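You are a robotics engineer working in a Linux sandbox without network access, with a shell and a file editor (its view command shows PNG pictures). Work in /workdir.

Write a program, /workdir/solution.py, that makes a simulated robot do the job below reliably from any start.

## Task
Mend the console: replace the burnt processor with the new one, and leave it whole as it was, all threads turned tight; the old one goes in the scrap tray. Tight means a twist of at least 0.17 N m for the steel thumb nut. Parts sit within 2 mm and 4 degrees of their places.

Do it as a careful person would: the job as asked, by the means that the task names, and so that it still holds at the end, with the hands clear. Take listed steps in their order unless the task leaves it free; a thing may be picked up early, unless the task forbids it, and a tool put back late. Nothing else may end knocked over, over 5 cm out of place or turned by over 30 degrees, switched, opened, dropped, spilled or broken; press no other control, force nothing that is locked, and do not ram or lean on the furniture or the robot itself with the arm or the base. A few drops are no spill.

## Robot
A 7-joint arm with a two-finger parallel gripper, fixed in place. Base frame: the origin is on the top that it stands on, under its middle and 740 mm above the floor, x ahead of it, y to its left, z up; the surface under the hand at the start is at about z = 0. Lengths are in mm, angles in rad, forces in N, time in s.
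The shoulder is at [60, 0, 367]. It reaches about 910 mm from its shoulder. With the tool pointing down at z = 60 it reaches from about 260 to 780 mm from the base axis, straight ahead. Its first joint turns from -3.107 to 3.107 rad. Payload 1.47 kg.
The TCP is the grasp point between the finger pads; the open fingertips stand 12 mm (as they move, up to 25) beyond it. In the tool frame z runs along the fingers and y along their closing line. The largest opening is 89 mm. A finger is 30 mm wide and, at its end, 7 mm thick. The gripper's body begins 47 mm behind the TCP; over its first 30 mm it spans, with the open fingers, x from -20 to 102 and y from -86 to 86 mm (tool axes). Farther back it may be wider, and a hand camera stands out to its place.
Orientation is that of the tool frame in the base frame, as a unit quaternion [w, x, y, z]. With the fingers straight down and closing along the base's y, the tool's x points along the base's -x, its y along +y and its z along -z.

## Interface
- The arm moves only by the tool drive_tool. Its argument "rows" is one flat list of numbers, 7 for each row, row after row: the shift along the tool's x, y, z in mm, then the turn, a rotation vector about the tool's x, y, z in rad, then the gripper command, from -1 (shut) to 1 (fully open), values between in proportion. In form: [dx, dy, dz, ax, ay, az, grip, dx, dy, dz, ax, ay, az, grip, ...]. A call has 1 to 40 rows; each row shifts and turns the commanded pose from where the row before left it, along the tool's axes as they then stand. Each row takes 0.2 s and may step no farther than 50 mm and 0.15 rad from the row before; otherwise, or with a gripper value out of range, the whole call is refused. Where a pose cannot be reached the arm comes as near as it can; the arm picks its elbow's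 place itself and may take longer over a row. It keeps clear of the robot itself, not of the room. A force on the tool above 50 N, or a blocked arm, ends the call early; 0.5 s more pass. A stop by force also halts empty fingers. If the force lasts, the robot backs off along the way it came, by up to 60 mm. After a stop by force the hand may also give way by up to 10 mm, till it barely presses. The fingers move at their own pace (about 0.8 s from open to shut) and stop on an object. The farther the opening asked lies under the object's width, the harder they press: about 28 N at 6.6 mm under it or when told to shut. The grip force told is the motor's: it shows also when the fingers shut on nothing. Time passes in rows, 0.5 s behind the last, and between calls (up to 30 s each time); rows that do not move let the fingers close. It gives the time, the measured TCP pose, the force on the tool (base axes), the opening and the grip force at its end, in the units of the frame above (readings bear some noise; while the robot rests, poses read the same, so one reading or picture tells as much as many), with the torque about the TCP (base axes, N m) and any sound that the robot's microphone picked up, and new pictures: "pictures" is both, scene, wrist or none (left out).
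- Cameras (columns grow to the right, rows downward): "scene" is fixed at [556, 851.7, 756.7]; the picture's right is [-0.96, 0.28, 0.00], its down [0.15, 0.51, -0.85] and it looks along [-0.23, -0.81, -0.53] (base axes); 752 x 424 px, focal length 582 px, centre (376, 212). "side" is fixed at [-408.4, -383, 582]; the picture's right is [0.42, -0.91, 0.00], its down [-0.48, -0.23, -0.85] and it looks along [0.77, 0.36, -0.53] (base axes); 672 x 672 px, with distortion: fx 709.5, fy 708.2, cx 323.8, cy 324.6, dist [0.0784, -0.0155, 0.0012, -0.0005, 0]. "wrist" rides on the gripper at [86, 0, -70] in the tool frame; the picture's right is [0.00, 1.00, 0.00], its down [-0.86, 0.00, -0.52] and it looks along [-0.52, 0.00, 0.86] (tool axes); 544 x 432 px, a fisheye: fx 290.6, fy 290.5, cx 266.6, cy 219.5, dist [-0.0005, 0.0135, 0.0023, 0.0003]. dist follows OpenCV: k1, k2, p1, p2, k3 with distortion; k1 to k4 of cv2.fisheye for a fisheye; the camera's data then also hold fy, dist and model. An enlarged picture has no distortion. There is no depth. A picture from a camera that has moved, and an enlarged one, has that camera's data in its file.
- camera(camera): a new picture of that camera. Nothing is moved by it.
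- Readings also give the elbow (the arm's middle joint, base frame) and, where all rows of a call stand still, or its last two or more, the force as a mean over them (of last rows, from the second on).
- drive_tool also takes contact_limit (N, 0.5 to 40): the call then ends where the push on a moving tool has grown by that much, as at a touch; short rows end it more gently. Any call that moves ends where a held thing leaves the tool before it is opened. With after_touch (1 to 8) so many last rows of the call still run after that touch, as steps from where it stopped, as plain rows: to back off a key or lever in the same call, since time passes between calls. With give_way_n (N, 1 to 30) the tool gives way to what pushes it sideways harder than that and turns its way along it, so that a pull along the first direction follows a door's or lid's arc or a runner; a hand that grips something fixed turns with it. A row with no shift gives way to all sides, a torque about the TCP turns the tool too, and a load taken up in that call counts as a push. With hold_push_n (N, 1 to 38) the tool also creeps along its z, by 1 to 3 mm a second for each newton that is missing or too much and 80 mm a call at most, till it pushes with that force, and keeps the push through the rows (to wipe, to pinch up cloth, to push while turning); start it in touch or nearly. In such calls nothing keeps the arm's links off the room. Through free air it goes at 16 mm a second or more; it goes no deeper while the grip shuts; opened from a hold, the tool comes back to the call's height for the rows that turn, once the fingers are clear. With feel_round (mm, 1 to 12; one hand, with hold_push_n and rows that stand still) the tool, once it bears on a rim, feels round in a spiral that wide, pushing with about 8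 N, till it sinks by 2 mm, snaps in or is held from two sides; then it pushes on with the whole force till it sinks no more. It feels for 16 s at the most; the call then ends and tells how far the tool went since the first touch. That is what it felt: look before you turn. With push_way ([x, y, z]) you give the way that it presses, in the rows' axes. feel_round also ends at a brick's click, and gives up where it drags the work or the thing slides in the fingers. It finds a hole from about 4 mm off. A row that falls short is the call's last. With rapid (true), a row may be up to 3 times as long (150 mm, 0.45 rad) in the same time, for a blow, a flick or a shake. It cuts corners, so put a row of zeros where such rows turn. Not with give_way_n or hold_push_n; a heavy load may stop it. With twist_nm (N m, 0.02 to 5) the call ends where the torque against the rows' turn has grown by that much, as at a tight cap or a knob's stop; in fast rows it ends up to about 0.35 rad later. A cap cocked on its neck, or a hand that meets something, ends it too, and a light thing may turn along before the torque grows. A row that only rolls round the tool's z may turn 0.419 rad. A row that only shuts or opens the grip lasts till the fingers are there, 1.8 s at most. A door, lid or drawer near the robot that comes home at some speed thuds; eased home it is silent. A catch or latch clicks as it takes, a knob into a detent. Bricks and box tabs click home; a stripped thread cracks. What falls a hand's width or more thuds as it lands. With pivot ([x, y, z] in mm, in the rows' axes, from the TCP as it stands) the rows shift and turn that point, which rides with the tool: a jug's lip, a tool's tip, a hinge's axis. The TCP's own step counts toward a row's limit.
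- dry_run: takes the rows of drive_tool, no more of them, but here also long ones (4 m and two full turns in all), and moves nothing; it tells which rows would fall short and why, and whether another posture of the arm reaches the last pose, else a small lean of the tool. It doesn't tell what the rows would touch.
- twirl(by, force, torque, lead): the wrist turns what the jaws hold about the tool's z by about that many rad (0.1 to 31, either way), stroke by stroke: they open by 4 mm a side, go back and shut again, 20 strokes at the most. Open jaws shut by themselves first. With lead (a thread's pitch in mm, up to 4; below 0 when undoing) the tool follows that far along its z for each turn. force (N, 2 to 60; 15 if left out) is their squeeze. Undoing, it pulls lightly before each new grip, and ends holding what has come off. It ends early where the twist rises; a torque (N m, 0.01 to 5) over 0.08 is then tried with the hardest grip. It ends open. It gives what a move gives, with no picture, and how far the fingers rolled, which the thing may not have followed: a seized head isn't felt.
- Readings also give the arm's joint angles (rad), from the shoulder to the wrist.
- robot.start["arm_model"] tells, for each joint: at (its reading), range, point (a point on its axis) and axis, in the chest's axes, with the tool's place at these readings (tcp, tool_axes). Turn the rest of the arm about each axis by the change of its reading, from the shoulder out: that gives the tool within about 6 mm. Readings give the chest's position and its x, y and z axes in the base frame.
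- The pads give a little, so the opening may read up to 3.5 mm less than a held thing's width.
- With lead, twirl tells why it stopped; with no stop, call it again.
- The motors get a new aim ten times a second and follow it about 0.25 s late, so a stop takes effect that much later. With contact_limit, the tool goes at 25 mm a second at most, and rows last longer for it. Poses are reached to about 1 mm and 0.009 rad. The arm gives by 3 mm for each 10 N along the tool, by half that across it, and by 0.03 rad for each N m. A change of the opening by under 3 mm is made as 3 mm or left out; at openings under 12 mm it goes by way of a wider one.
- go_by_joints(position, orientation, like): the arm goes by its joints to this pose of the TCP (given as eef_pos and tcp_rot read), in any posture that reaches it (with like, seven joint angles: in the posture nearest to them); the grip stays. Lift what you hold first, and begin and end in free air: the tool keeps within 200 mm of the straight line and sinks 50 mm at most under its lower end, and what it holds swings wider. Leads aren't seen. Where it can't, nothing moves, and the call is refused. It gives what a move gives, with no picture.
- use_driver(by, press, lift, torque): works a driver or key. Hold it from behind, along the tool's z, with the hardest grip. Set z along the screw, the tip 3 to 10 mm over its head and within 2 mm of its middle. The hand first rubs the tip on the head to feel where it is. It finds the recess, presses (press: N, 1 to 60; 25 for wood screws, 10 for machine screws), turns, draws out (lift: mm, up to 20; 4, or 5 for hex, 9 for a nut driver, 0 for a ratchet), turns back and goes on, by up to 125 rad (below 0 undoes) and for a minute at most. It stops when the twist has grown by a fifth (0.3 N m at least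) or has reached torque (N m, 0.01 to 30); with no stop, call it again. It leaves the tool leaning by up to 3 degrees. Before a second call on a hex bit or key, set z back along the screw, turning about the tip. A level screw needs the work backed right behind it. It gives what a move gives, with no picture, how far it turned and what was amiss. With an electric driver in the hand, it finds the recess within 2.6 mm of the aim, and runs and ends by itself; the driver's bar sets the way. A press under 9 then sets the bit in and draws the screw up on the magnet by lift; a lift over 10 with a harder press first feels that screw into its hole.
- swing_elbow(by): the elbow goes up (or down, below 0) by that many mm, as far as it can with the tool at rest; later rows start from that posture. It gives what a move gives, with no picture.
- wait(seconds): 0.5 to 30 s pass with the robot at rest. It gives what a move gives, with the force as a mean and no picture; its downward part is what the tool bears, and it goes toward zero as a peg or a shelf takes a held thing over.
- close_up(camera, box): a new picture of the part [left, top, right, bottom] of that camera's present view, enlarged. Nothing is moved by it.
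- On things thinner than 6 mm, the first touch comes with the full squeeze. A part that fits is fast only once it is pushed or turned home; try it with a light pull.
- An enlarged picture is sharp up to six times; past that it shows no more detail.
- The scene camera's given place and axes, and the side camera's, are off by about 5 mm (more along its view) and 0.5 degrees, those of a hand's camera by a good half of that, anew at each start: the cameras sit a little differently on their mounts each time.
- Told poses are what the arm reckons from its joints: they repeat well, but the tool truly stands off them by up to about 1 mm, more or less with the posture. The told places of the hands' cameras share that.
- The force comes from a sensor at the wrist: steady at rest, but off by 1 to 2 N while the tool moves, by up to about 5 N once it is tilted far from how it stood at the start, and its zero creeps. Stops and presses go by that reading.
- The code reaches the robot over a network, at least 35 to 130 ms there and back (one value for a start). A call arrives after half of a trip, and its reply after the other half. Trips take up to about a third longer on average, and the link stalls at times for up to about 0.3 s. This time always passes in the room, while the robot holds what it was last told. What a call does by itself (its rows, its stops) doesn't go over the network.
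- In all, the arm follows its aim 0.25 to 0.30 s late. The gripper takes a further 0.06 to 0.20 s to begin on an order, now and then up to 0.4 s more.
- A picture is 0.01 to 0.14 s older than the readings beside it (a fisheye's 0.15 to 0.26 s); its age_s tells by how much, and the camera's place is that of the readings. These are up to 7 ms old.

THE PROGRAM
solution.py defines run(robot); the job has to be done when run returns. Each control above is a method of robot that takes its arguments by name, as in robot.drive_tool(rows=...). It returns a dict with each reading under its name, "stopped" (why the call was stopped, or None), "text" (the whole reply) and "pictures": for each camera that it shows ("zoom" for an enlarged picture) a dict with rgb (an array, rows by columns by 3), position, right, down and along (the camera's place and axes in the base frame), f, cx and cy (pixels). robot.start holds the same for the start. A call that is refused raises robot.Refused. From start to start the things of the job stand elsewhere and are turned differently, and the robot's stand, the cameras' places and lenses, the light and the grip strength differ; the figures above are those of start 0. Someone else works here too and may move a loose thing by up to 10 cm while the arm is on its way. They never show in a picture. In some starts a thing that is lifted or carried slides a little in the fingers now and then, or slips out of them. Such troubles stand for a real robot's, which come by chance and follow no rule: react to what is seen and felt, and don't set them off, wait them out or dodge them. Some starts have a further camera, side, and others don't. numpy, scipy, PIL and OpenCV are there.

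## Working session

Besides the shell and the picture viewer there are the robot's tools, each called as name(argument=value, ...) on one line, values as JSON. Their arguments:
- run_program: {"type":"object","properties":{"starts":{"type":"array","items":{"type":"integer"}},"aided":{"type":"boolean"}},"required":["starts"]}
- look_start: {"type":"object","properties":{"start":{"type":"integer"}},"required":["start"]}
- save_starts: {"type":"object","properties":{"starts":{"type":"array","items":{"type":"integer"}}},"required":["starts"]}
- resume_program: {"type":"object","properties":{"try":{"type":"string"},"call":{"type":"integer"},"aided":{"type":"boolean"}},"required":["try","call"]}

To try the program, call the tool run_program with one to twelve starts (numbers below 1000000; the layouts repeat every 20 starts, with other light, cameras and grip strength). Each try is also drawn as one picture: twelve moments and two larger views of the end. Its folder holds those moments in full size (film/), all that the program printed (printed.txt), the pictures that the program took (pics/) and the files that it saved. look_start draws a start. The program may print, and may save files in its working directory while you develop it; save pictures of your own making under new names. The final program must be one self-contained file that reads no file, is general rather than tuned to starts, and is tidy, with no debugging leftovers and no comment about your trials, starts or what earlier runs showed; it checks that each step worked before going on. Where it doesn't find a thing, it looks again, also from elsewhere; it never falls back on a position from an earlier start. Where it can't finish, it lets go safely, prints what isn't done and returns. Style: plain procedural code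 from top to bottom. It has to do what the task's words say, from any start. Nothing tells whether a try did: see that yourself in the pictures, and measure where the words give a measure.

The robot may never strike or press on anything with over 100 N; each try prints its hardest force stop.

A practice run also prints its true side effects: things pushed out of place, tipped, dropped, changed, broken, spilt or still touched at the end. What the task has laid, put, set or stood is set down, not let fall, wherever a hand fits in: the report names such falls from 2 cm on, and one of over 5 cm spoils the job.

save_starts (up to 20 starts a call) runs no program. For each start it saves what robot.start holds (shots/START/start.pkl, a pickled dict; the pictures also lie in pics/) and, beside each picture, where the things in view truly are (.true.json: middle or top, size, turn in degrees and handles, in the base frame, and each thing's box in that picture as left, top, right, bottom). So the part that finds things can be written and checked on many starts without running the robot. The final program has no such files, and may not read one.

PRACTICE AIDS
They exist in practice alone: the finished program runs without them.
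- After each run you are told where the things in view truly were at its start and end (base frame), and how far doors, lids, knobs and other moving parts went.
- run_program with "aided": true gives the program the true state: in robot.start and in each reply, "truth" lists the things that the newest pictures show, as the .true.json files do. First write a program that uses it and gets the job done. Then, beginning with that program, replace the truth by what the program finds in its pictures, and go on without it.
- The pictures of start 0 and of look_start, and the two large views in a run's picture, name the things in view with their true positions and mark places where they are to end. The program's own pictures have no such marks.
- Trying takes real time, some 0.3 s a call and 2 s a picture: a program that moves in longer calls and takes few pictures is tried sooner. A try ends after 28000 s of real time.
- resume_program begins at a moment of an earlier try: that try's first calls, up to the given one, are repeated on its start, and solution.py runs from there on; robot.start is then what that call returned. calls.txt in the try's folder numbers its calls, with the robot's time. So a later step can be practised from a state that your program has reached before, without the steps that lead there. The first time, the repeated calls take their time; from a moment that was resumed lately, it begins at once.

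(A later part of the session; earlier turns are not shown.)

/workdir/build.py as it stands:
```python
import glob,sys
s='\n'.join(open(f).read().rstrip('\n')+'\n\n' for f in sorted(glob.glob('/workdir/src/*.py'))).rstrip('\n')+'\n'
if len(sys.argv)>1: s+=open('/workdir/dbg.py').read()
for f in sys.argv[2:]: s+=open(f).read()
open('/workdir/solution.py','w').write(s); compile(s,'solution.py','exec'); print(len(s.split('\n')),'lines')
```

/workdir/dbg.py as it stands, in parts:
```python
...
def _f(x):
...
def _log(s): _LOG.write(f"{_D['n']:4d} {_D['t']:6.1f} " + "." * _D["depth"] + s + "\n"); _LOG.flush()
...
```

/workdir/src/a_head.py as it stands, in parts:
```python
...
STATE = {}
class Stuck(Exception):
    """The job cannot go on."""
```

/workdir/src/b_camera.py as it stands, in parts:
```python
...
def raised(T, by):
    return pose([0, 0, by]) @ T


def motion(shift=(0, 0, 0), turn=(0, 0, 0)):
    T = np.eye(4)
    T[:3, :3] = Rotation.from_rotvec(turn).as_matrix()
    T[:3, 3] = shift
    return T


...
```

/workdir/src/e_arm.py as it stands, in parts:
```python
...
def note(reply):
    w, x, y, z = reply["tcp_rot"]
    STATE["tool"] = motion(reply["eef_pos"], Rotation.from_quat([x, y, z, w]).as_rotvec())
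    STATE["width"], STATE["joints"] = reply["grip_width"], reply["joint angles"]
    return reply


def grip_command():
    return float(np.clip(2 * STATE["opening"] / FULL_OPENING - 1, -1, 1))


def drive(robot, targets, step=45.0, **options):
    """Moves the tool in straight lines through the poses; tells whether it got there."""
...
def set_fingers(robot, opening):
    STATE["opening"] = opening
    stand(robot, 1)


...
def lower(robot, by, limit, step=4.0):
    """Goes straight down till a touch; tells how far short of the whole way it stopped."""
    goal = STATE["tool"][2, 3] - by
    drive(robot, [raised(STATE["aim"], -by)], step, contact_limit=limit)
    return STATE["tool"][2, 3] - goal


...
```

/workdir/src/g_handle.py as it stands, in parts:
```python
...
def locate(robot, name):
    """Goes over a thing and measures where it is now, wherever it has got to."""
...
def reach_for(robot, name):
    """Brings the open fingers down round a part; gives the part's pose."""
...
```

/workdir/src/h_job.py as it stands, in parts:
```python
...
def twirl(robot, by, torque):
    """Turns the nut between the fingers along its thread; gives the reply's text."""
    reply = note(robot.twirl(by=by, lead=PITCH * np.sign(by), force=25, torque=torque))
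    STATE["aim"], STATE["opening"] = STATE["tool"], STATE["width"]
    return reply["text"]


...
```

```bash
cd /workdir && ls runs | tail -30 && cat dev.py | head -80 && cat moves.py slides.py ed.py && ls runs/011_start31 runs/011_start31/film
```

```text
008_start6
008_start8
008_start9
009_start0
009_start18
009_start6
009_start8
010_start20
010_start21
010_start22
010_start23
010_start24
010_start25
010_start26
010_start27
010_start28
010_start29
011_start23
011_start28
011_start30
011_start31
011_start32
011_start33
011_start34
011_start35
011_start36
011_start37
011_start38
011_start39
012_start21
import glob,json,time,pickle,sys
for _f in sorted(glob.glob('/workdir/src/[a-h]_*.py')): exec(compile(open(_f).read(),_f,'exec'))
STATE['mount_error']=np.eye(4)
def load(path,w=88.7):
    p=json.load(open(path[:-4]+'.json'))
    for k in('position','right','down','along'): p[k]=np.array(p[k],float)
    p['rgb']=cv2.imread(path)[:,:,::-1].copy()
    hand=p.get('model')=='fisheye' or (p['rgb'].shape[1]==544)
    v=make_view(p,hand); v['path']=path
    v['hand']=[]
    if hand:
        v['tool']=v['told']@np.linalg.inv(MOUNT); v['hand']=[(hand_boxes(w),v['tool'])]
    return v
_s=np.sin(np.radians(31.2)); _c=np.cos(np.radians(31.2))
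MOUNT=np.array([[0,-_c,-_s,86.2],[1,0,0,0],[0,-_s,_c,-69.8],[0,0,0,1.]])
def truth(s):
    th={}
    for f in sorted(glob.glob(f'/workdir/shots/{s%20}/pics/*.true.json')):
        for t in json.load(open(f))['things']:
            if 'centre' in t or 'top' in t: th.setdefault(t['name'],t)
    return th
def true_console(s):
    f=truth(s)['cooling fan']; return pose([*f['centre'][:2],0],np.radians(f['yaw']+180))
def u8(x): return np.clip(x,0,255).astype(np.uint8)
def show(ims,cols=3,out='/tmp/m.png'):
    h=max(i.shape[0] for i in ims); w=max(i.shape[1] for i in ims); rows=(len(ims)+cols-1)//cols
    W=np.zeros((h*rows,w*min(cols,len(ims)),3),np.uint8)
    for k,i in enumerate(ims):
        i=u8(i)
        if i.ndim==2: i=np.dstack([i]*3)
        W[(k//cols)*h:(k//cols)*h+i.shape[0],(k%cols)*w:(k%cols)*w+i.shape[1]]=i
    cv2.imwrite(out,W[:,:,::-1])
def gridview(v,T,half,step,z,tick=10):
    im=top_view(v,T,half,step,z)[0][::-1].copy()
    for x in range(-int(half[0]//tick)*tick,int(half[0])+1,tick):
        for y in range(-int(half[1]//tick)*tick,int(half[1]//tick)*tick+1,tick):
            c=(int(round((x+half[0])/step)),im.shape[0]-1-int(round((y+half[1])/step)))
            cv2.drawMarker(im,c,(255,0,0) if x and y else (255,255,0),cv2.MARKER_CROSS,5)
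    return im
def pic(run,n,w=88.7): return load(glob.glob(f'/workdir/runs/{run}*/pics/{n:03d}_[zw]*.png')[0],w)

def draw(v,items,k=1.5,reach=0.8,crop=None):
    im=cv2.resize(u8(v['rgb']),None,fx=k,fy=k,interpolation=cv2.INTER_CUBIC)
    for it in items:
        sh,T=it[:2]; cov=it[2] if len(it)>2 else ()
        m=match_edges(v,sh,T,reach,cov); at=project(v,apply(T,sh['edges'][m['index'],:3]))
        g=np.full(len(at),9.); g[m['found']]=np.abs(edge_gaps(m,sh,T))
        for p,e,s in zip(at,g,m['per_mm']):
            cv2.circle(im,tuple(int(x) for x in ((p+.5)*k-.5)*16),16,(0,255,255) if e<max(.9,.5*s) else (255,0,255),-1,cv2.LINE_AA,4)
    return im if crop is None else im[int(crop[1]*k):int(crop[3]*k),int(crop[0]*k):int(crop[2]*k)]
def handmask(v,k=1):
    h,w=v['rgb'].shape[:2]; u,vv=np.meshgrid(np.arange(0,w,2),np.arange(0,h,2))
    T=camera_pose(v); P=apply(T,np.stack([(u-v['cx'])/v['f'],(vv-v['cy'])/v['f'],np.ones(u.shape)],-1).reshape(-1,3)*400)
    m=cv2.resize(behind(v,P,v['hand']).reshape(u.shape).astype(np.uint8),(w,h)); im=cv2.convertScaleAbs(v['rgb'],alpha=1.6,beta=20)
    im[cv2.morphologyEx(m,cv2.MORPH_GRADIENT,np.ones((2,2)))>0]=(255,0,0); return im
import re
def picfiles(run):
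    d=glob.glob(f'/workdir/runs/{run}')[0]
    calls=[int(l.split()[0]) for l in open(d+'/calls.txt') if l.split()[-1] in('close_up','camera')]
    files=[f for f in sorted(glob.glob(d+'/pics/*.png'),key=lambda f:int(f.split('/')[-1].split('_')[0])) if '/000_' not in f]
    return dict(zip(calls,files))
def picc(run,call,w=88.7):
    m=picfiles(run); return load(m[max(c for c in m if c<=call)],w)
def use_cal(run):
    l=[l for l in open(f'/workdir/runs/{run}/log.txt') if '< calibrate' in l][0]
    a,b=[np.array(x.split(),float) for x in re.findall(r'\[([^\]]*)\]',l)[:2]]
    STATE['mount_error']=motion(a,b/1000); return P(l)
def P(l):
    x,y,z,yw=map(float,re.search(r'P\(([-\d.]+),([-\d.]+),([-\d.]+) y([-\d.]+)',l).groups()); return pose([x,y,z],np.radians(yw))
STATE['cast']=np.ones(3)
_picc=picc
def picc(run,call,w=88.7):
    m=picfiles(run); wide=[f for c,f in m.items() if c<=call and 'wrist' in f]
    load(wide[-1] if wide else f'/workdir/runs/{run}/pics/000_wrist.png'); return _picc(run,call,w)
import sys,re,glob,numpy as np
for f in sorted(glob.glob(f'/workdir/runs/{sys.argv[1]}*/log.txt')):
    L=open(f).read().split('\n'); step=''; print(f.split('/')[-2])
    for i,l in enumerate(L):
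        if re.match(r'\s*\d+\s+[\d.]+ > ',l): step=l.split('> ')[1]
        if '< sight console' in l:
            p=re.findall(r'P\(([-\d.]+),([-\d.]+),[-\d.]+ y([-\d.]+)',l)
            if len(p)==2:
                a,b=np.array(p,float)
                if np.hypot(*(a-b)[:2])>2 or abs(a[2]-b[2])>1: print('   ',l[:11],step,np.round(b-a,1))
import sys,re,glob,numpy as np
for f in sorted(glob.glob(f'/workdir/runs/{sys.argv[1]}*/log.txt')):
    L=open(f).read().split('\n'); out=[]; first=None; name=''
    for l in L:
        m=re.search(r'> (pick|unscrew) (.*)',l)
        if m: name=m[2]
        if '< measure_held' in l:
            v=[np.array(x.split(),float) for x in re.findall(r'\[([^\]]*)\]',l.split(' = ')[1])[:2]]
            q=max(eval(l.split(' q')[-1]) or [0])
            if '[2 2' in l: first=v
            if q<0.75: out.append(f'{l.split()[0]}:{name} q{q}')
            if first is not None and (np.abs(v[0]-first[0]).max()>1.6 or np.abs(v[1]-first[1]).max()>35): out.append(f'{l.split()[0]}:{name} d{np.round(v[0]-first[0],1)} r{v[1]-first[1]}'); first=v
        if 'left the tool' in l or 'thud' in l: out.append(f'{l.split()[0]}:{name} LEFT '+re.search(r'\[[^\]]*\]',l.split('}')[1])[0])
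    print(f.split('/')[-2],'; '.join(out))
def sub(f,a,b):
    f='/workdir/src/'+f if '/' not in f and not f.startswith('dbg') else f
    s=open(f).read(); assert s.count(a)==1,(f,a,s.count(a)); open(f,'w').write(s.replace(a,b))
def func(f,name,new):
    """replace top-level function `name` in src/f by text `new` ('' deletes)"""
    import re
    f='/workdir/src/'+f; s=open(f).read()
    m=re.search(r'^def '+name+r'\(.*?(?=^(?:def |# |[A-Z_]+ = )|\Z)',s,re.S|re.M); assert m,name
    tail='' if m.end()==len(s) else '\n\n'
    open(f,'w').write(s[:m.start()]+(new.strip('\n')+'\n'+tail if new else '')+s[m.end():])
runs/011_start31:
bench.png
calls.txt
end.pkl
film
film.png
log.txt
pics
printed.txt
solution.py
state.pkl

runs/011_start31/film:
00_0s.png
01_26s.png
02_55s.png
03_83s.png
04_100s.png
05_181s.png
06_278s.png
07_360s.png
08_513s.png
09_675s.png
10_792s.png
11_880s.png
```

View /workdir/start0/pics/000_scene.png

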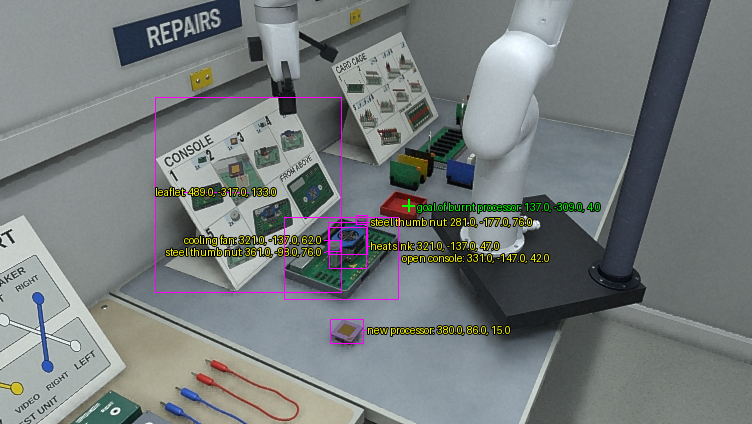

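```bash
cd /workdir && grep -v "< sight console\|< locate\|< sight_on\|< sight \|line_up" runs/011_start30/log.txt | cut -c1-260 | awk 'NR<=40 || /twirl|> /' | head -90; cat x_ik.py
```

```text
   0    0.0 > find_console 
   3   13.4 < find_console  = P(530.1,-324.0,0.0 y-0.1 t0.0) 
   3   13.4 > calibrate 
  15   33.1 < calibrate  = None [ 0.75  2.05 -1.95] [-1.1 -1.1 -0.9] P(529.1,-324.6,0.0 y-0.1 t0.0) T[530.0, -324.0, 62.0]y-180.0t0
  15   33.1 > survey 
  20   39.4 .< spot_in new processor = P(728.9,-208.3,10.0 y0.0 t0.0) 
  26   45.4 .< spot_in tray = None 
  31   51.5 .< spot_in tray = P(311.6,-286.0,-0.0 y12.9 t0.0) 
  34   55.2 < survey  = None 
  34   55.2 > take_off first nut
  34   55.2 .> unscrew first nut
  51   75.1 ...< lower 20.22 4 = -0.28 H(584.9,-324.9,97.6 h-0.2 l-0.1) F[-0.2, 0.2, 0.3] 
  51   75.1 ..< reach_for first nut = P(585.2,-324.7,69.9 y-0.1 t0.1) 
  52  141.0 ..! twirl {'by': -31} [585.6, -323.6, 99.2] w37.6 F[-0.1, 0.2, 0.2] j[ 0.5 -2.8] fingers rolled: -15.184 | strokes: 6
  62  155.3 ...< lower 20.49 4 = -0.51 H(585.2,-324.6,99.3 h0.0 l-0.1) F[-0.2, 0.2, -0.1] 
  62  155.3 ..< reach_for first nut = P(585.0,-324.8,71.8 y-0.1 t0.1) 
  63  221.9 ..! twirl {'by': -31} [586.2, -324.0, 102.9] w37.6 F[-0.6, 0.0, -0.2] j[ 0.5 -2.9] fingers rolled: -15.184 | strokes: 6
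  77  240.4 ...< lower 20.14 4 = -0.36 H(585.3,-324.4,101.2 h0.0 l0.0) F[-0.5, 0.0, -0.1] 
  77  240.4 ..< reach_for first nut = P(585.1,-324.6,73.6 y-0.1 t0.0) 
  78  276.6 ..! twirl {'by': -31} [586.0, -323.4, 107.9] w24.8 F[-0.5, 0.4, -0.3] j[ 0.5 -2.9] fingers rolled: -8.901 | strokes: 4 | stopped: it has come off its thread and is still held
  81  278.5 ...< measure_held [2 2 0.20] = True [ 0.79 -0.71 27.64] [1. 1. 2.] w24.8 q[0.88]
  82  280.7 ...< lower -32.20 6 = -0.10 H(585.9,-323.0,139.9 h149.9 l0.1) F[-0.6, 0.5, -0.3] [1.11 42.20 0.01]
  82  280.7 ..< lift first nut P(586.0,-323.6,80.1 y149.8 t0.6) = True 
  82  280.7 .< unscrew first nut = True 
  82  280.7 .> park first nut
  82  280.7 ..< free_place first nut = P(517.2,-198.6,0.0 y-0.1 t0.0) 
  85  287.2 ...< measure_held  = True [ 0.07  0.7  26.76] [0. 1. 2.] w24.8 q[0.16, 0.83, 0.84, 0.83, 0.32, 0.13]
  87  295.1 ....! drive_tool {'contact_limit': 3} [516.2, -197.4, 28.0] w24.8 F[-0.7, 0.5, 0.4] j[ 0.  -0.4] stopped in row 9: the force on the tool changed by as much as was asked; the commanded pose now lies on the row's line, as far along as the tool got
  87  295.1 ...< lower 18 3 = 7.10 H(516.2,-197.4,28.0 h0.5 l0.1) F[-0.7, 0.5, 0.4] [143.89 -68.83 0.00]
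  89  301.5 ...< lower -112.10 6 = 0.80 H(516.4,-196.6,140.8 h0.5 l0.1) F[-0.5, 0.6, -0.4] 
  89  301.5 ..< set_down P(517.2,-198.6,0.0 y-0.1 t0.0) = True 
  89  301.5 .< park first nut = None 
  92  303.9 < take_off first nut = None 
  92  303.9 > take_off second nut
  92  303.9 .> unscrew second nut
 102  315.2 ...< lower 20.65 4 = 0.65 H(472.9,-324.0,98.7 h-0.3 l-0.0) F[-0.6, -0.1, 0.2] 
 102  315.2 ..< reach_for second nut = P(473.1,-324.5,70.0 y-0.1 t0.1) 
 103  380.7 ..! twirl {'by': -31} [474.1, -323.7, 100.9] w37.6 F[-0.1, -0.3, 0.1] j[ 0.5 -3. ] fingers rolled: -15.184 | strokes: 6
 117  399.3 ...< lower 20.29 4 = -0.31 H(472.9,-324.5,99.6 h-0.1 l-0.2) F[0.1, 0.1, -0.1] 
 117  399.3 ..< reach_for second nut = P(473.1,-324.6,71.9 y-0.1 t0.1) 
 118  465.0 ..! twirl {'by': -31} [474.2, -323.6, 101.4] w37.6 F[-0.6, -0.2, 0.1] j[ 0.5 -3. ] fingers rolled: -15.184 | strokes: 6
 136  522.5 ..! twirl {'by': -31} [474.1, -323.7, 109.2] w24.8 F[-0.7, 0.1, -0.4] j[ 0.5 -3. ] fingers rolled: -8.901 | strokes: 4 | stopped: it has come off its thread and is still held
 140  526.6 .> park second nut
 150  550.1 > take_off fan
 150  550.1 .> pick fan
 168  572.8 .> park fan
 178  592.1 > take_off heat sink
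 178  592.1 .> pick heat sink
 196  616.6 .> park heat sink
 206  635.2 > scrap burnt processor
 206  635.2 .> pick burnt processor
 224  661.0 .> put_in_tray burnt processor
 240  686.1 > put_on new processor
 240  686.1 .> pick new processor
 252  710.9 .> put_on_seat new processor
 280  746.6 > put_on heat sink
 280  746.6 .> pick heat sink
 296  772.4 .> put_on_seat heat sink
 320  803.0 > put_on fan
 320  803.0 .> pick fan
 336  828.8 .> put_on_seat fan
 363  858.3 > put_on first nut
 363  858.3 .> pick first nut
 382  886.4 .> put_on_seat first nut
 409  913.3 > run_down first nut
 422  987.8 .! twirl {'by': 31} [586.5, -323.8, 101.4] w37.6 F[-0.7, 0.0, -0.4] j[-0.7  2.9] fingers rolled: 16.406 | strokes: 6
 440 1066.0 .! twirl {'by': np.float64(15.42402897931272)} [586.3, -324.0, 98.5] w37.3 F[-0.6, -0.1, -0.3] j[-0.6  2. ] fingers rolled: 15.429 | strokes: 6
 457 1088.0 > put_on second nut
 457 1088.0 .> pick second nut
 476 1116.0 .> put_on_seat second nut
 500 1140.0 > tighten second nut
 513 1217.8 .! twirl {'by': 31} [473.2, -322.9, 100.4] w37.6 F[-1.0, -0.1, 0.2] j[-0.8  2.8] fingers rolled: 19.722 | strokes: 7
 531 1307.7 .! twirl {'by': 31} [473.1, -322.6, 98.8] w37.3 F[-1.3, -0.5, -0.4] j[-0.8  2.8] fingers rolled: 19.722 | strokes: 7
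 544 1342.5 .! twirl {'by': 31} [473.5, -323.3, 97.9] w37.3 F[-1.1, -0.2, 0.5] j[-0.4  0.3] fingers rolled: 2.182 | strokes: 3 | stopped: the twist at the wrist rose to the torque asked for
 549 1348.0 > tighten first nut
 562 1378.8 .! twirl {'by': 31} [585.8, -323.5, 98.7] w37.3 F[-1.2, -0.2, -0.1] j[-0.5  1.4] fingers rolled: 2.897 | strokes: 3 | stopped: the twist at the wrist rose to the torque asked for
 567 1385.7 > tighten second nut
 584 1415.7 .! twirl {'by': 31} [473.2, -323.4, 97.5] w37.3 F[-1.3, -0.2, 0.2] j[-0.2 -0.6] fingers rolled: 0.017 | strokes: 2 | stopped: the twist at the wrist rose to the torque asked for
 589 1419.6 > scrap burnt processor
 595 1425.6 > withdraw 
def J(tag): _log(f"{tag:14s} {_f(STATE['tool'])} j{np.round(STATE['joints'],2).tolist()} e{np.round(STATE['tool'][:3,3]-STATE['aim'][:3,3],1).tolist()}")
def plain(robot):
    aim = STATE["aim"]; x, y, z, w = map(float, Rotation.from_matrix(aim[:3, :3]).as_quat())
    note(robot.go_by_joints(position=aim[:3, 3].tolist(), orientation=[w, x, y, z], like=[float(polar(aim[:3, 3])[1]), -0.2, 0.0, 2.1, 0.0, 1.1, float(roll_of(aim))]))
def get_ready(robot):
    travel(robot, hand_pose(from_polar(450, -0.1, 250), 0.7), 350); J("start"); plain(robot); J("plain")
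    for r in (450, 380, 330, 290, 250, 220):
        P = lambda z, h=0.7: hand_pose(from_polar(r, -0.1, z), h)
        travel(robot, P(140), 140); J(f"r{r} arrive")
        plain(robot); J("plain")
        drive(robot, [P(100)], 5); J("z100")
        for h in (-0.1, -1.7, 1.5, -1.7, 1.5, -2.2, 2.0, 0.7):
            drive(robot, [P(100, h)]); J(f"roll {h}")
        drive(robot, [P(40)], 5); J("z40")
        drive(robot, [P(140)], 5); J("z140")
    travel(robot, hand_pose(from_polar(450, -0.1, 140), 0.7), 140); J("back")
    raise Stuck("short")
```

```bash
cd /workdir && cat > x_st.py <<'EOF'
def J(tag, r=None): _log(f"{tag:10s} {_f(STATE['tool'])} w{STATE['width']} j{np.round(STATE['joints'],2)[[0,1,2,6]].tolist()} " + (f"F{r['ft_force']} M{r['ft_torque']}" if r else ""))
def roll_rows(by, grip):
    count = int(abs(by) / 0.41) + 1
    return [0, 0, 0, 0, 0, float(by) / count, grip] * count + [0, 0, 0, 0, 0, 0, grip]
def roll(robot, by, **options):
    r = note(robot.drive_tool(rows=roll_rows(by, grip_command()), **options))
    STATE["aim"] = STATE["tool"] if r["stopped"] else STATE["aim"] @ motion(turn=[0, 0, by])
    return r
def unscrew(robot, name):
    T = reach_for(robot, name); J("at")
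    roll(robot, 1.4 - STATE["joints"][6]); J("rolled")
    for k in range(15):
        set_fingers(robot, 0)
        r = roll(robot, -2.8); J(f"stroke{k}", r)
        set_fingers(robot, 33)
        roll(robot, 2.8)
        drive(robot, [raised(STATE["aim"], 0.356)])
    J("end")
    roll(robot, -1.4)
    T = reach_for(robot, name)
    set_fingers(robot, 0)
    lower(robot, -4, 3, 1)
    lower(robot, 6, 3, 1)
    set_fingers(robot, 33)
    T = reach_for(robot, name)
    roll(robot, -1.4 - STATE["joints"][6]); J("rolled")
    for k in range(20):
        set_fingers(robot, 0)
        r = roll(robot, 2.8, twist_nm=0.1); J(f"stroke{k}", r)
        set_fingers(robot, 33)
        roll(robot, -1.4 - STATE["joints"][6])
        if r["stopped"]: break
        drive(robot, [raised(STATE["aim"], -0.356)])
    twirl(robot, 2.8, 0.25); J("twirled")
    locate(robot, name)
    raise Stuck("short")
def survey(robot): pass
EOF
python3 build.py debug x_st.py
```

```text
1389 lines
```

run_program(starts=[8,3,16,17,19,10], aided=true)

```text
start 8: the program ran to its end; ended at 363 s after 224 calls; force stops 0; side effects: none; picture: runs/013_start8/film.png
truly, at the start (base frame, mm): new processor middle [310.0, 86.0, 15.0], turned -135.0 degrees; heat sink middle [250.0, -137.0, 47.0], turned -135.0 degrees; cooling fan middle [250.0, -137.0, 62.0], turned -135.0 degrees; steel thumb nut middle [290.0, -98.0, 76.0], turned -135.0 degrees; steel thumb nut middle [211.0, -177.0, 76.0], turned -135.0 degrees; scrap tray top [99.0, -274.0, 4.0], turned 17.0 degrees; leaflet middle [445.0, -283.0, 133.0], turned -136.0 degrees; open console middle [260.0, -147.0, 42.0], turned -135.0 degrees
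truly, at the end (base frame, mm): new processor middle [310.0, 86.0, 15.0], turned -135.0 degrees; heat sink middle [249.0, -136.0, 47.0], turned -134.0 degrees; cooling fan middle [249.0, -136.0, 62.0], turned -134.0 degrees; steel thumb nut middle [288.0, -96.0, 76.0], turned -27.0 degrees; steel thumb nut middle [210.0, -177.0, 76.0], turned -134.0 degrees; scrap tray top [99.0, -274.0, 4.0], turned 17.0 degrees; open console middle [259.0, -146.0, 42.0], turned -134.0 degrees; leaflet middle [445.0, -283.0, 133.0], turned -136.0 degrees; scrap tray middle [99.0, -274.0, 11.0], turned -163.0 degrees; red plug middle [544.0, 94.0, 6.0], turned 45.0 degrees; red patch lead middle [479.0, 183.0, 3.0]
Stopped: short. Not done: take off first nut, take off second nut, take off fan, take off heat sink, scrap burnt processor, put on new processor, put on heat sink, put on fan, put on first nut, run down first nut, put on second nut, tighten second nut, tighten first nut, tighten second nut, scrap burnt processor
t 363.0 calls 224

start 3: the program ran to its end; ended at 330 s after 214 calls; force stops 0; side effects: none; picture: runs/013_start3/film.png
truly, at the start (base frame, mm): new processor middle [416.0, 122.0, 15.0], turned -135.0 degrees; heat sink middle [356.0, -102.0, 47.0], turned -135.0 degrees; cooling fan middle [356.0, -102.0, 62.0], turned -135.0 degrees; steel thumb nut middle [396.0, -62.0, 76.0], turned -135.0 degrees; steel thumb nut middle [317.0, -141.0, 76.0], turned -135.0 degrees; scrap tray top [226.0, -249.0, 4.0], turned 17.0 degrees; red patch lead middle [585.0, 219.0, 3.0]; blue patch lead middle [634.0, 268.0, 3.0]; red plug middle [650.0, 129.0, 6.0], turned 45.0 degrees; red plug middle [674.0, 153.0, 6.0], turned 45.0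 degrees; blue plug middle [699.0, 179.0, 6.0], turned 45.0 degrees; yellow plug middle [644.0, 424.0, 6.0], turned -45.0 degrees; yellow plug middle [668.0, 400.0, 6.0], turned -45.0 degrees; blue plug middle [723.0, 203.0, 6.0], turned 45.0 degrees
truly, at the end (base frame, mm): new processor middle [416.0, 122.0, 15.0], turned -135.0 degrees; heat sink middle [356.0, -102.0, 47.0], turned -135.0 degrees; cooling fan middle [356.0, -102.0, 62.0], turned -135.0 degrees; steel thumb nut middle [396.0, -62.0, 76.0], turned 1.0 degrees; steel thumb nut middle [317.0, -141.0, 76.0], turned -135.0 degrees; scrap tray top [226.0, -249.0, 4.0], turned 17.0 degrees; open console middle [366.0, -112.0, 42.0], turned -135.0 degrees; leaflet middle [522.0, -288.0, 133.0], turned -134.0 degrees; scrap tray middle [226.0, -249.0, 11.0], turned -163.0 degrees; red plug middle [650.0, 129.0, 6.0], turned 45.0 degrees; red patch lead middle [585.0, 219.0, 3.0]; red plug middle [674.0, 153.0, 6.0], turned 45.0 degrees
Stopped: short. Not done: take off first nut, take off second nut, take off fan, take off heat sink, scrap burnt processor, put on new processor, put on heat sink, put on fan, put on first nut, run down first nut, put on second nut, tighten second nut, tighten first nut, tighten second nut, scrap burnt processor
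t 329.9 calls 214

start 16: the program ran to its end; ended at 338 s after 212 calls; force stops 0; side effects: none; picture: runs/013_start16/film.png
truly, at the start (base frame, mm): new processor middle [451.0, 157.0, 15.0], turned -135.0 degrees; heat sink middle [392.0, -67.0, 47.0], turned -135.0 degrees; cooling fan middle [392.0, -67.0, 62.0], turned -135.0 degrees; steel thumb nut middle [431.0, -27.0, 76.0], turned -135.0 degrees; steel thumb nut middle [352.0, -106.0, 76.0], turned -135.0 degrees; burnt processor middle [392.0, -67.0, 24.0], turned -135.0 degrees; scrap tray top [240.0, -208.0, 4.0], turned 53.0 degrees; red patch lead middle [620.0, 254.0, 3.0]; blue patch lead middle [669.0, 303.0, 3.0]; red plug middle [685.0, 165.0, 6.0], turned 45.0 degrees
truly, at the end (base frame, mm): new processor middle [451.0, 157.0, 15.0], turned -135.0 degrees; heat sink middle [392.0, -66.0, 47.0], turned -135.0 degrees; cooling fan middle [392.0, -66.0, 62.0], turned -135.0 degrees; steel thumb nut middle [431.0, -27.0, 76.0], turned 45.0 degrees; steel thumb nut middle [352.0, -106.0, 76.0], turned -135.0 degrees; burnt processor middle [392.0, -66.0, 24.0], turned -135.0 degrees; scrap tray top [240.0, -208.0, 4.0], turned 53.0 degrees; open console middle [402.0, -76.0, 42.0], turned -135.0 degrees; leaflet middle [546.0, -232.0, 133.0], turned -141.0 degrees; scrap tray middle [240.0, -208.0, 11.0], turned -127.0 degrees; red plug middle [685.0, 165.0, 6.0], turned 45.0 degrees; red patch lead middle [620.0, 254.0, 3.0]; red plug middle [709.0, 189.0, 6.0], turned 45.0 degrees
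Stopped: short. Not done: take off first nut, take off second nut, take off fan, take off heat sink, scrap burnt processor, put on new processor, put on heat sink, put on fan, put on first nut, run down first nut, put on second nut, tighten second nut, tighten first nut, tighten second nut, scrap burnt processor
t 337.7 calls 212

start 17: the program ran to its end; ended at 332 s after 211 calls; force stops 0; side effects: none; picture: runs/013_start17/film.png
truly, at the start (base frame, mm): new processor middle [451.0, 157.0, 15.0], turned -135.0 degrees; heat sink middle [392.0, -67.0, 47.0], turned -135.0 degrees; cooling fan middle [392.0, -67.0, 62.0], turned -135.0 degrees; steel thumb nut middle [431.0, -27.0, 76.0], turned -135.0 degrees; steel thumb nut middle [352.0, -106.0, 76.0], turned -135.0 degrees; scrap tray top [197.0, -147.0, 4.0], turned 51.0 degrees; leaflet middle [538.0, -264.0, 133.0], turned -138.0 degrees; memory card middle [167.0, -353.0, 37.0], turned -135.0 degrees; sound card middle [136.0, -385.0, 37.0], turned -135.0 degrees; processor card middle [104.0, -417.0, 37.0], turned -135.0 degrees; scrap tray middle [197.0, -147.0, 11.0], turned -129.0 degrees; open console middle [402.0, -76.0, 42.0], turned -135.0 degrees
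truly, at the end (base frame, mm): new processor middle [451.0, 157.0, 15.0], turned -135.0 degrees; heat sink middle [392.0, -66.0, 47.0], turned -135.0 degrees; cooling fan middle [392.0, -66.0, 62.0], turned -135.0 degrees; steel thumb nut middle [431.0, -27.0, 76.0], turned 49.0 degrees; steel thumb nut middle [352.0, -106.0, 76.0], turned -135.0 degrees; scrap tray top [197.0, -147.0, 4.0], turned 51.0 degrees; open console middle [402.0, -76.0, 42.0], turned -135.0 degrees; leaflet middle [538.0, -264.0, 133.0], turned -138.0 degrees; scrap tray middle [197.0, -147.0, 11.0], turned -129.0 degrees; red plug middle [685.0, 165.0, 6.0], turned 45.0 degrees; red patch lead middle [620.0, 254.0, 3.0]; red plug middle [709.0, 189.0, 6.0], turned 45.0 degrees
Stopped: short. Not done: take off first nut, take off second nut, take off fan, take off heat sink, scrap burnt processor, put on new processor, put on heat sink, put on fan, put on first nut, run down first nut, put on second nut, tighten second nut, tighten first nut, tighten second nut, scrap burnt processor
t 332.2 calls 211

start 19: the program ran to its end; ended at 346 s after 219 calls; force stops 0; side effects: none; picture: runs/013_start19/film.png
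truly, at the start (base frame, mm): new processor middle [380.0, 157.0, 15.0], turned -135.0 degrees; heat sink middle [321.0, -67.0, 47.0], turned -135.0 degrees; cooling fan middle [321.0, -67.0, 62.0], turned -135.0 degrees; steel thumb nut middle [361.0, -27.0, 76.0], turned -135.0 degrees; steel thumb nut middle [281.0, -106.0, 76.0], turned -135.0 degrees; scrap tray top [234.0, -296.0, 4.0], turned 51.0 degrees; leaflet middle [545.0, -207.0, 133.0], turned -135.0 degrees; open console middle [331.0, -76.0, 42.0], turned -135.0 degrees; scrap tray middle [234.0, -296.0, 11.0], turned -129.0 degrees
truly, at the end (base frame, mm): new processor middle [380.0, 157.0, 15.0], turned -135.0 degrees; heat sink middle [320.0, -66.0, 47.0], turned -134.0 degrees; cooling fan middle [320.0, -66.0, 62.0], turned -134.0 degrees; steel thumb nut middle [359.0, -26.0, 76.0], turned 16.0 degrees; steel thumb nut middle [281.0, -106.0, 76.0], turned -134.0 degrees; scrap tray top [234.0, -296.0, 4.0], turned 51.0 degrees; open console middle [330.0, -76.0, 42.0], turned -134.0 degrees; leaflet middle [545.0, -207.0, 133.0], turned -135.0 degrees; scrap tray middle [234.0, -296.0, 11.0], turned -129.0 degrees; red plug middle [615.0, 165.0, 6.0], turned 45.0 degrees; red patch lead middle [549.0, 254.0, 3.0]; red plug middle [639.0, 189.0, 6.0], turned 45.0 degrees
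Stopped: short. Not done: take off first nut, take off second nut, take off fan, take off heat sink, scrap burnt processor, put on new processor, put on heat sink, put on fan, put on first nut, run down first nut, put on second nut, tighten second nut, tighten first nut, tighten second nut, scrap burnt processor
t 345.9 calls 219

start 10: the program ran to its end; ended at 331 s after 211 calls; force stops 0; side effects: none; picture: runs/013_start10/film.png
truly, at the start (base frame, mm): new processor middle [730.0, -208.0, 15.0], turned -180.0 degrees; heat sink middle [530.0, -324.0, 47.0], turned 180.0 degrees; cooling fan middle [530.0, -324.0, 62.0], turned -180.0 degrees; steel thumb nut middle [586.0, -324.0, 76.0], turned -180.0 degrees; steel thumb nut middle [474.0, -324.0, 76.0], turned -180.0 degrees; scrap tray top [313.0, -285.0, 4.0], turned 13.0 degrees
truly, at the end (base frame, mm): new processor middle [730.0, -208.0, 15.0], turned -180.0 degrees; heat sink middle [529.0, -323.0, 47.0], turned -179.0 degrees; cooling fan middle [529.0, -323.0, 62.0], turned -179.0 degrees; steel thumb nut middle [585.0, -322.0, 76.0], turned 3.0 degrees; steel thumb nut middle [473.0, -323.0, 76.0], turned -179.0 degrees; scrap tray top [313.0, -285.0, 4.0], turned 13.0 degrees; open console middle [529.0, -337.0, 42.0], turned -179.0 degrees; leaflet middle [543.0, -546.0, 133.0], turned 178.0 degrees; scrap tray middle [313.0, -285.0, 11.0], turned -167.0 degrees; red plug middle [901.0, -368.0, 6.0], turned 0.0 degrees; red patch lead middle [918.0, -259.0, 3.0]; red plug middle [935.0, -368.0, 6.0], turned 0.0 degrees
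Stopped: short. Not done: take off first nut, take off second nut, take off fan, take off heat sink, scrap burnt processor, put on new processor, put on heat sink, put on fan, put on first nut, run down first nut, put on second nut, tighten second nut, tighten first nut, tighten second nut, scrap burnt processor
t 330.9 calls 211
```

```bash
cd /workdir; grep -v "< sight console\|< sight_on\|< sight \|line_up" runs/013_start8/log.txt | cut -c1-230 | sed -n 4,75p; for s in 3 16 17 19 10; do echo; grep "twirl\|twist\|torque\|lower -4\|lower 6" runs/013_start$s/log.txt | cut -c1-300; grep stroke runs/013_start$s/log.txt | tail -3 | cut -c1-200; done
```

```text
  15   34.5 < calibrate  = None [ 0.79 -1.5  -4.21] [-0.5 -4.1 -8.6] P(249.6,-136.9,0.0 y45.1 t0.0) T[250.0, -137.0, 62.0]y-135.0t0
  15   34.5 > take_off first nut
  20   43.4 ..< locate first nut = P(289.6,-97.5,69.7 y45.1 t0.1) q[0.97, 0.97, 0.18] T[290.0, -98.0, 76.0]y-135.0t0 T[211.0, -177.0, 76.0]y-135.0t0
  32   57.9 ..< lower 20.37 4 = -0.23 H(289.4,-97.5,97.5 h45.0 l-0.0) F[-0.1, 0.0, 0.0] 
  32   57.9 .< reach_for first nut = P(289.6,-97.5,69.7 y45.1 t0.1) 
  32   57.9 .at         H(289.4,-97.5,97.5 h45.0 l-0.0) w38.8 j[0.17, -0.1, -0.67, -0.99] 
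  33   59.9 .rolled     H(289.1,-97.4,97.5 h-91.6 l-0.2) w38.8 j[-0.17, -0.09, -0.27, 1.27] 
  35   63.4 .stroke0    H(289.6,-97.8,98.0 h68.9 l-0.0) w24.0 j[0.26, -0.11, -0.78, -1.36] F[-0.9, 0.9, 4.6] M[-0.05, 0.06, 0.01]
  40   71.9 .stroke1    H(289.7,-97.6,98.6 h69.0 l0.3) w24.8 j[0.2, -0.11, -0.7, -1.41] F[-0.5, 0.4, 5.9] M[-0.06, 0.06, 0.0]
  45   79.9 .stroke2    H(289.6,-97.8,98.5 h68.8 l0.3) w24.4 j[0.14, -0.11, -0.64, -1.43] F[0.1, 0.1, 1.4] M[-0.03, -0.03, 0.02]
  50   87.5 .stroke3    H(289.6,-97.6,99.7 h68.7 l0.1) w24.0 j[0.18, -0.12, -0.68, -1.4] F[-0.2, 0.9, 5.3] M[0.03, 0.06, -0.02]
  55   95.7 .stroke4    H(289.7,-97.6,98.8 h68.8 l0.2) w24.8 j[0.13, -0.11, -0.63, -1.42] F[1.5, 0.6, 0.3] M[-0.11, 0.15, 0.02]
  60  103.5 .stroke5    H(289.6,-97.6,99.9 h68.9 l0.3) w24.4 j[0.18, -0.12, -0.69, -1.4] F[-0.9, -0.3, 2.1] M[-0.07, 0.02, -0.02]
  65  111.2 .stroke6    H(289.6,-97.2,99.9 h69.0 l0.1) w24.0 j[0.12, -0.12, -0.62, -1.41] F[-1.1, 0.5, 1.9] M[-0.17, 0.04, 0.02]
  70  118.8 .stroke7    H(289.4,-97.6,100.1 h69.0 l0.3) w24.8 j[0.18, -0.12, -0.7, -1.4] F[0.3, 0.1, 0.6] M[-0.1, 0.11, 0.02]
  75  126.4 .stroke8    H(289.4,-97.2,100.6 h69.0 l0.3) w24.4 j[0.13, -0.12, -0.63, -1.42] F[0.6, 0.5, 0.3] M[-0.06, 0.12, -0.03]
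  80  134.0 .stroke9    H(289.7,-97.4,101.0 h68.8 l-0.0) w24.4 j[0.17, -0.13, -0.68, -1.38] F[1.1, 0.4, -0.5] M[-0.03, 0.09, 0.03]
  85  141.6 .stroke10   H(289.6,-97.5,101.4 h68.7 l0.0) w24.8 j[0.12, -0.13, -0.62, -1.39] F[0.5, 0.8, 0.2] M[-0.1, 0.1, 0.02]
  90  149.2 .stroke11   H(289.3,-97.3,101.8 h68.7 l0.2) w24.4 j[0.18, -0.14, -0.69, -1.38] F[0.4, 0.3, -0.1] M[-0.06, 0.07, 0.0]
  95  157.0 .stroke12   H(289.1,-97.5,102.1 h68.8 l0.3) w24.4 j[0.13, -0.13, -0.63, -1.4] F[0.4, 0.2, 0.0] M[-0.06, 0.09, 0.01]
 100  164.6 .stroke13   H(289.4,-97.5,103.3 h69.0 l0.2) w24.8 j[0.17, -0.14, -0.69, -1.38] F[0.0, 1.5, 3.3] M[-0.15, 0.09, -0.01]
 105  172.2 .stroke14   H(289.5,-97.6,103.5 h69.0 l0.3) w24.4 j[0.12, -0.14, -0.64, -1.4] F[0.7, 0.7, -0.1] M[-0.11, 0.08, 0.0]
 108  176.4 .end        H(289.0,-97.4,102.7 h-91.5 l0.1) w33.6 j[-0.3, -0.12, -0.13, 1.24] 
 114  183.2 ..< locate first nut = P(288.9,-97.2,74.3 y45.3 t0.1) q[0.93, 0.93, 0.91] T[289.0, -97.0, 81.0]y109.0t0 T[210.0, -177.0, 76.0]y-135.0t0
 126  197.5 ..< lower 20.15 4 = -0.35 H(288.9,-97.1,102.0 h45.6 l0.0) F[0.3, 0.5, -0.4] 
 126  197.5 .< reach_for first nut = P(288.9,-97.2,74.3 y45.3 t0.1) 
 128  200.4 .< lower -4 3 = 0.10 H(289.0,-97.1,106.2 h45.6 l-0.0) F[0.3, 0.9, -0.6] 
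 129  202.4 ..! drive_tool {'contact_limit': 3} [289.1, -97.2, 102.0] w24.8 F[0.3, 0.5, -0.2] j[-0.7 -1. ] stopped in row 7: the force on the tool changed by as much as was asked; the commanded pose now lies on the row's line, as 
 129  202.4 .< lower 6 3 = 1.80 H(289.1,-97.2,102.0 h45.6 l0.0) F[0.3, 0.5, -0.2] 
 135  207.6 ..< locate first nut = P(288.6,-97.0,74.8 y45.4 t0.0) q[0.91, 0.9, 0.92] T[289.0, -97.0, 81.0]y111.0t0 T[210.0, -177.0, 76.0]y-135.0t0
 147  221.9 ..< lower 20.20 4 = -0.40 H(288.2,-97.2,102.4 h45.6 l0.2) F[0.7, 1.2, -0.5] 
 147  221.9 .< reach_for first nut = P(288.6,-97.0,74.8 y45.4 t0.0) 
 148  223.2 .rolled     H(288.7,-97.4,102.0 h70.8 l0.1) w38.8 j[0.23, -0.14, -0.77, -1.37] 
 150  227.0 .stroke0    H(289.0,-96.8,101.9 h-89.7 l0.2) w24.4 j[-0.2, -0.12, -0.24, 1.26] F[3.3, 0.3, 0.1] M[-0.11, 0.15, -0.01]
 155  234.8 .stroke1    H(288.9,-97.1,101.9 h-99.1 l0.2) w24.4 j[-0.23, -0.12, -0.21, 1.41] F[3.8, -0.8, -0.4] M[-0.09, 0.11, 0.02]
 160  243.1 .stroke2    H(288.8,-97.4,101.3 h-99.0 l-0.1) w24.8 j[-0.26, -0.11, -0.16, 1.37] F[3.5, -0.3, -0.4] M[-0.13, 0.13, 0.01]
 165  250.7 .stroke3    H(289.1,-96.8,101.2 h-100.9 l0.1) w24.4 j[-0.24, -0.11, -0.19, 1.43] F[3.3, -0.8, -0.3] M[-0.1, 0.05, 0.02]
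 170  258.7 .stroke4    H(289.0,-96.8,100.4 h-99.2 l0.1) w24.4 j[-0.21, -0.11, -0.23, 1.41] F[0.9, 0.6, -0.6] M[-0.09, 0.05, -0.03]
 175  266.3 .stroke5    H(288.9,-97.0,100.4 h-98.6 l0.1) w24.8 j[-0.26, -0.11, -0.17, 1.38] F[1.4, 0.5, -0.3] M[-0.11, 0.05, -0.03]
 180  273.9 .stroke6    H(289.0,-96.9,99.3 h-100.0 l0.1) w24.4 j[-0.21, -0.1, -0.22, 1.42] F[2.3, 0.2, -0.7] M[-0.07, 0.09, -0.03]
 185  281.5 .stroke7    H(289.0,-96.3,99.6 h-98.6 l-0.2) w24.4 j[-0.18, -0.1, -0.25, 1.38] F[1.7, 3.2, -0.6] M[0.02, 0.07, 0.01]
 190  289.3 .stroke8    H(288.9,-96.3,99.3 h-100.0 l-0.2) w24.8 j[-0.25, -0.1, -0.17, 1.4] F[2.7, 4.4, -0.5] M[-0.03, 0.16, -0.01]
 195  297.9 .stroke9    H(288.6,-96.0,98.5 h-100.0 l-0.2) w24.4 j[-0.28, -0.1, -0.13, 1.37] F[2.2, 3.5, -0.7] M[0.03, 0.13, 0.01]
 200  306.1 .stroke10   H(288.6,-96.6,98.3 h-102.0 l0.0) w24.0 j[-0.33, -0.1, -0.08, 1.41] F[2.3, 3.8, -0.5] M[-0.01, 0.1, 0.0]
 205  314.0 .stroke11   H(288.6,-96.4,96.9 h-101.2 l-0.3) w24.8 j[-0.34, -0.09, -0.06, 1.36] F[2.4, 3.5, -0.3] M[-0.02, 0.07, 0.01]
 210  321.6 .stroke12   H(288.7,-95.8,97.3 h-103.4 l-0.3) w24.4 j[-0.36, -0.09, -0.04, 1.4] F[0.7, 4.2, 0.1] M[0.04, 0.02, 0.0]
 215  330.2 .! drive_tool {} [288.4, -96.4, 97.2] w24.0 F[0.3, 1.6, -0.7] j[-0.1  1. ] stopped in row 7: the torque grew by the amount asked; the commanded pose is now the measured one
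 215  330.2 .stroke13   H(288.4,-96.4,97.2 h-79.1 l-0.1) w24.0 j[-0.33, -0.09, -0.08, 1.0] F[0.3, 1.6, -0.7] M[-0.07, -0.03, -0.1]
 218  354.8 .! twirl {'by': 2.8} [288.1, -96.3, 96.4] w37.2 F[0.2, 0.5, -0.7] j[-0.1  0.8] fingers rolled: 2.793 | strokes: 3
 218  354.8 .twirled    H(288.1,-96.3,96.4 h-65.3 l-0.4) w37.2 j[-0.3, -0.08, -0.12, 0.76] 
 223  361.3 .< locate first nut = P(287.9,-96.2,69.9 y45.8 t0.1) q[0.9, 0.9, 0.21] T[288.0, -96.0, 76.0]y-27.0t0 T[210.0, -177.0, 76.0]y-134.0t0
 223  361.3 > withdraw 
 224  363.0 < withdraw  = None 

 118  179.5 .< lower -4 3 = -0.70 H(396.0,-61.8,106.1 h45.0 l0.1) F[0.4, -0.4, 0.1] 
 119  181.5 .< lower 6 3 = 2.70 H(396.4,-61.9,102.8 h45.0 l0.1) F[0.2, -0.5, 0.3] 
 205  305.2 .! drive_tool {} [395.9, -62.3, 97.1] w25.0 F[-0.8, 0.1, 0.1] j[-0.2  1.1] stopped in row 7: the torque grew by the amount asked; the commanded pose is now the measured one
 208  324.9 .! twirl {'by': 2.8} [395.6, -62.0, 96.6] w37.1 F[0.4, -0.2, 0.2] j[ 0.1 -1. ] fingers rolled: 1.065 | strokes: 2 | stopped: the twist at the wrist rose to the torque asked for
 208  324.9 .twirled    H(395.6,-62.0,96.6 h46.2 l0.1) w37.1 j[-0.24, 0.14, 0.06, -0.99] 
 200  297.2 .stroke12   H(395.6,-62.6,97.3 h-97.5 l0.2) w24.3 j[0.15, 0.15, -0.3, 1.42] F[-2.5, -2.6, 0.2] M[0.08, -0.02, 0.02]
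 205  305.2 .stroke13   H(395.9,-62.3,97.1 h-75.3 l0.1) w25.0 j[0.09, 0.15, -0.25, 1.05] F[-0.8, 0.1, 0.1] M[0.05, 0.07, -0.08]
 208  324.9 .! twirl {'by': 2.8} [395.6, -62.0, 96.6] w37.1 F[0.4, -0.2, 0.2] j[ 0.1 -1. ] fingers rolled: 1.065 | strokes: 2 | stopped: the twist at the wrist rose to the torque asked for

 116  182.7 .< lower -4 3 = 0.40 H(431.4,-26.6,106.8 h45.2 l0.1) F[0.1, -0.6, 0.1] 
 117  184.8 .< lower 6 3 = 1.70 H(431.4,-26.7,102.5 h45.2 l0.1) F[-0.3, -0.5, 0.5] 
 203  314.0 .! drive_tool {} [432.1, -27.3, 97.4] w24.8 F[-0.4, -0.5, 0.5] j[-0.2  0.5] stopped in row 6: the torque grew by the amount asked; the commanded pose is now the measured one
 206  332.1 .! twirl {'by': 2.8} [430.9, -27.1, 97.2] w37.2 F[-0.5, -0.5, 0.6] j[ 0.1 -1.1] fingers rolled: 0.838 | strokes: 2 | stopped: the twist at the wrist rose to the torque asked for
 206  332.1 .twirled    H(430.9,-27.1,97.2 h60.3 l-0.1) w37.2 j[-0.19, 0.21, 0.11, -1.07] 
 198  305.9 .stroke12   H(431.0,-27.6,97.5 h-92.8 l0.3) w24.4 j[0.33, 0.22, -0.36, 1.39] F[-3.8, -3.2, 1.7] M[0.02, -0.08, 0.01]
 203  314.0 .stroke13   H(432.1,-27.3,97.4 h-34.2 l0.2) w24.8 j[0.12, 0.21, -0.17, 0.45] F[-0.4, -0.5, 0.5] M[-0.01, 0.04, -0.06]
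 206  332.1 .! twirl {'by': 2.8} [430.9, -27.1, 97.2] w37.2 F[-0.5, -0.5, 0.6] j[ 0.1 -1.1] fingers rolled: 0.838 | strokes: 2 | stopped: the twist at the wrist rose to the torque asked for

 120  186.4 .< lower -4 3 = -1.30 H(432.5,-27.1,105.3 h44.9 l0.1) F[-1.1, 2.9, -1.8] 
 121  187.9 .< lower 6 3 = 5.10 H(432.3,-26.9,104.4 h44.8 l0.1) F[-0.5, 0.8, -0.2] 
 202  305.8 .! drive_tool {} [431.9, -26.8, 97.6] w24.0 F[-1.1, 0.8, -0.3] j[-0.1  0.3] stopped in row 5: the torque grew by the amount asked; the commanded pose is now the measured one
 205  326.7 .! twirl {'by': 2.8} [432.3, -26.7, 96.7] w37.2 F[-0.2, -0.1, 0.0] j[ 0.1 -0.6] fingers rolled: 1.501 | strokes: 2 | stopped: the twist at the wrist rose to the torque asked for
 205  326.7 .twirled    H(432.3,-26.7,96.7 h32.9 l0.1) w37.2 j[-0.13, 0.21, 0.05, -0.63] 
 197  298.2 .stroke12   H(431.9,-27.8,98.0 h-93.4 l-0.1) w24.5 j[0.28, 0.22, -0.32, 1.4] F[-2.7, -0.3, -0.1] M[-0.09, -0.06, -0.02]
 202  305.8 .stroke13   H(431.9,-26.8,97.6 h-23.3 l-0.2) w24.0 j[0.05, 0.21, -0.11, 0.28] F[-1.1, 0.8, -0.3] M[-0.02, 0.05, -0.1]
 205  326.7 .! twirl {'by': 2.8} [432.3, -26.7, 96.7] w37.2 F[-0.2, -0.1, 0.0] j[ 0.1 -0.6] fingers rolled: 1.501 | strokes: 2 | stopped: the twist at the wrist rose to the torque asked for

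 123  192.8 .< lower -4 3 = -1.30 H(358.7,-27.0,106.5 h44.5 l-0.2) F[0.5, -0.1, -0.3] 
 124  194.7 .< lower 6 3 = 2.90 H(359.3,-26.9,103.4 h44.5 l-0.2) F[-0.1, -0.1, 0.6] 
 210  320.3 .! drive_tool {} [359.1, -25.8, 97.6] w24.8 F[-0.7, 0.7, 0.1] j[-0.1  0.9] stopped in row 8: the torque grew by the amount asked; the commanded pose is now the measured one
 213  340.3 .! twirl {'by': 2.8} [359.0, -26.1, 97.3] w37.3 F[0.0, 0.3, 0.0] j[ 0.  -1.2] fingers rolled: 0.82 | strokes: 2 | stopped: the twist at the wrist rose to the torque asked for
 213  340.3 .twirled    H(359.0,-26.1,97.3 h60.5 l0.2) w37.3 j[-0.11, 0.04, 0.02, -1.16] 
 205  312.2 .stroke12   H(359.1,-25.3,97.8 h-86.5 l-0.2) w24.1 j[0.05, 0.04, -0.13, 1.4] F[0.6, 3.9, 0.0] M[-0.06, 0.14, -0.01]
 210  320.3 .stroke13   H(359.1,-25.8,97.6 h-56.6 l-0.4) w24.8 j[0.02, 0.04, -0.1, 0.87] F[-0.7, 0.7, 0.1] M[-0.11, 0.05, -0.07]
 213  340.3 .! twirl {'by': 2.8} [359.0, -26.1, 97.3] w37.3 F[0.0, 0.3, 0.0] j[ 0.  -1.2] fingers rolled: 0.82 | strokes: 2 | stopped: the twist at the wrist rose to the torque asked for

 115  179.3 .< lower -4 3 = -0.50 H(584.7,-323.5,106.0 h0.5 l-0.0) F[0.0, -0.5, -0.3] 
 116  181.3 .< lower 6 3 = 2.70 H(584.9,-323.8,102.7 h0.5 l-0.0) F[-0.4, 0.3, 0.8] 
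 202  305.6 .! drive_tool {} [584.6, -323.3, 97.4] w24.0 F[-0.1, 1.4, 0.1] j[-0.1  0.2] stopped in row 5: the torque grew by the amount asked; the commanded pose is now the measured one
 205  325.2 .! twirl {'by': 2.8} [585.0, -323.3, 97.5] w37.1 F[0.3, 0.6, 0.1] j[ 0.1 -0.8] fingers rolled: 1.169 | strokes: 2 | stopped: the twist at the wrist rose to the torque asked for
 205  325.2 .twirled    H(585.0,-323.3,97.5 h17.7 l0.4) w37.1 j[-0.62, 0.79, 0.08, -0.82] 
 197  298.2 .stroke12   H(585.5,-322.9,98.1 h-126.0 l-0.2) w24.3 j[-0.24, 0.84, -0.39, 1.41] F[0.4, 4.3, 0.3] M[-0.09, -0.09, 0.02]
 202  305.6 .stroke13   H(584.6,-323.3,97.4 h-49.5 l0.1) w24.0 j[-0.43, 0.8, -0.15, 0.22] F[-0.1, 1.4, 0.1] M[-0.16, 0.11, -0.09]
 205  325.2 .! twirl {'by': 2.8} [585.0, -323.3, 97.5] w37.1 F[0.3, 0.6, 0.1] j[ 0.1 -0.8] fingers rolled: 1.169 | strokes: 2 | stopped: the twist at the wrist rose to the torque asked for
```

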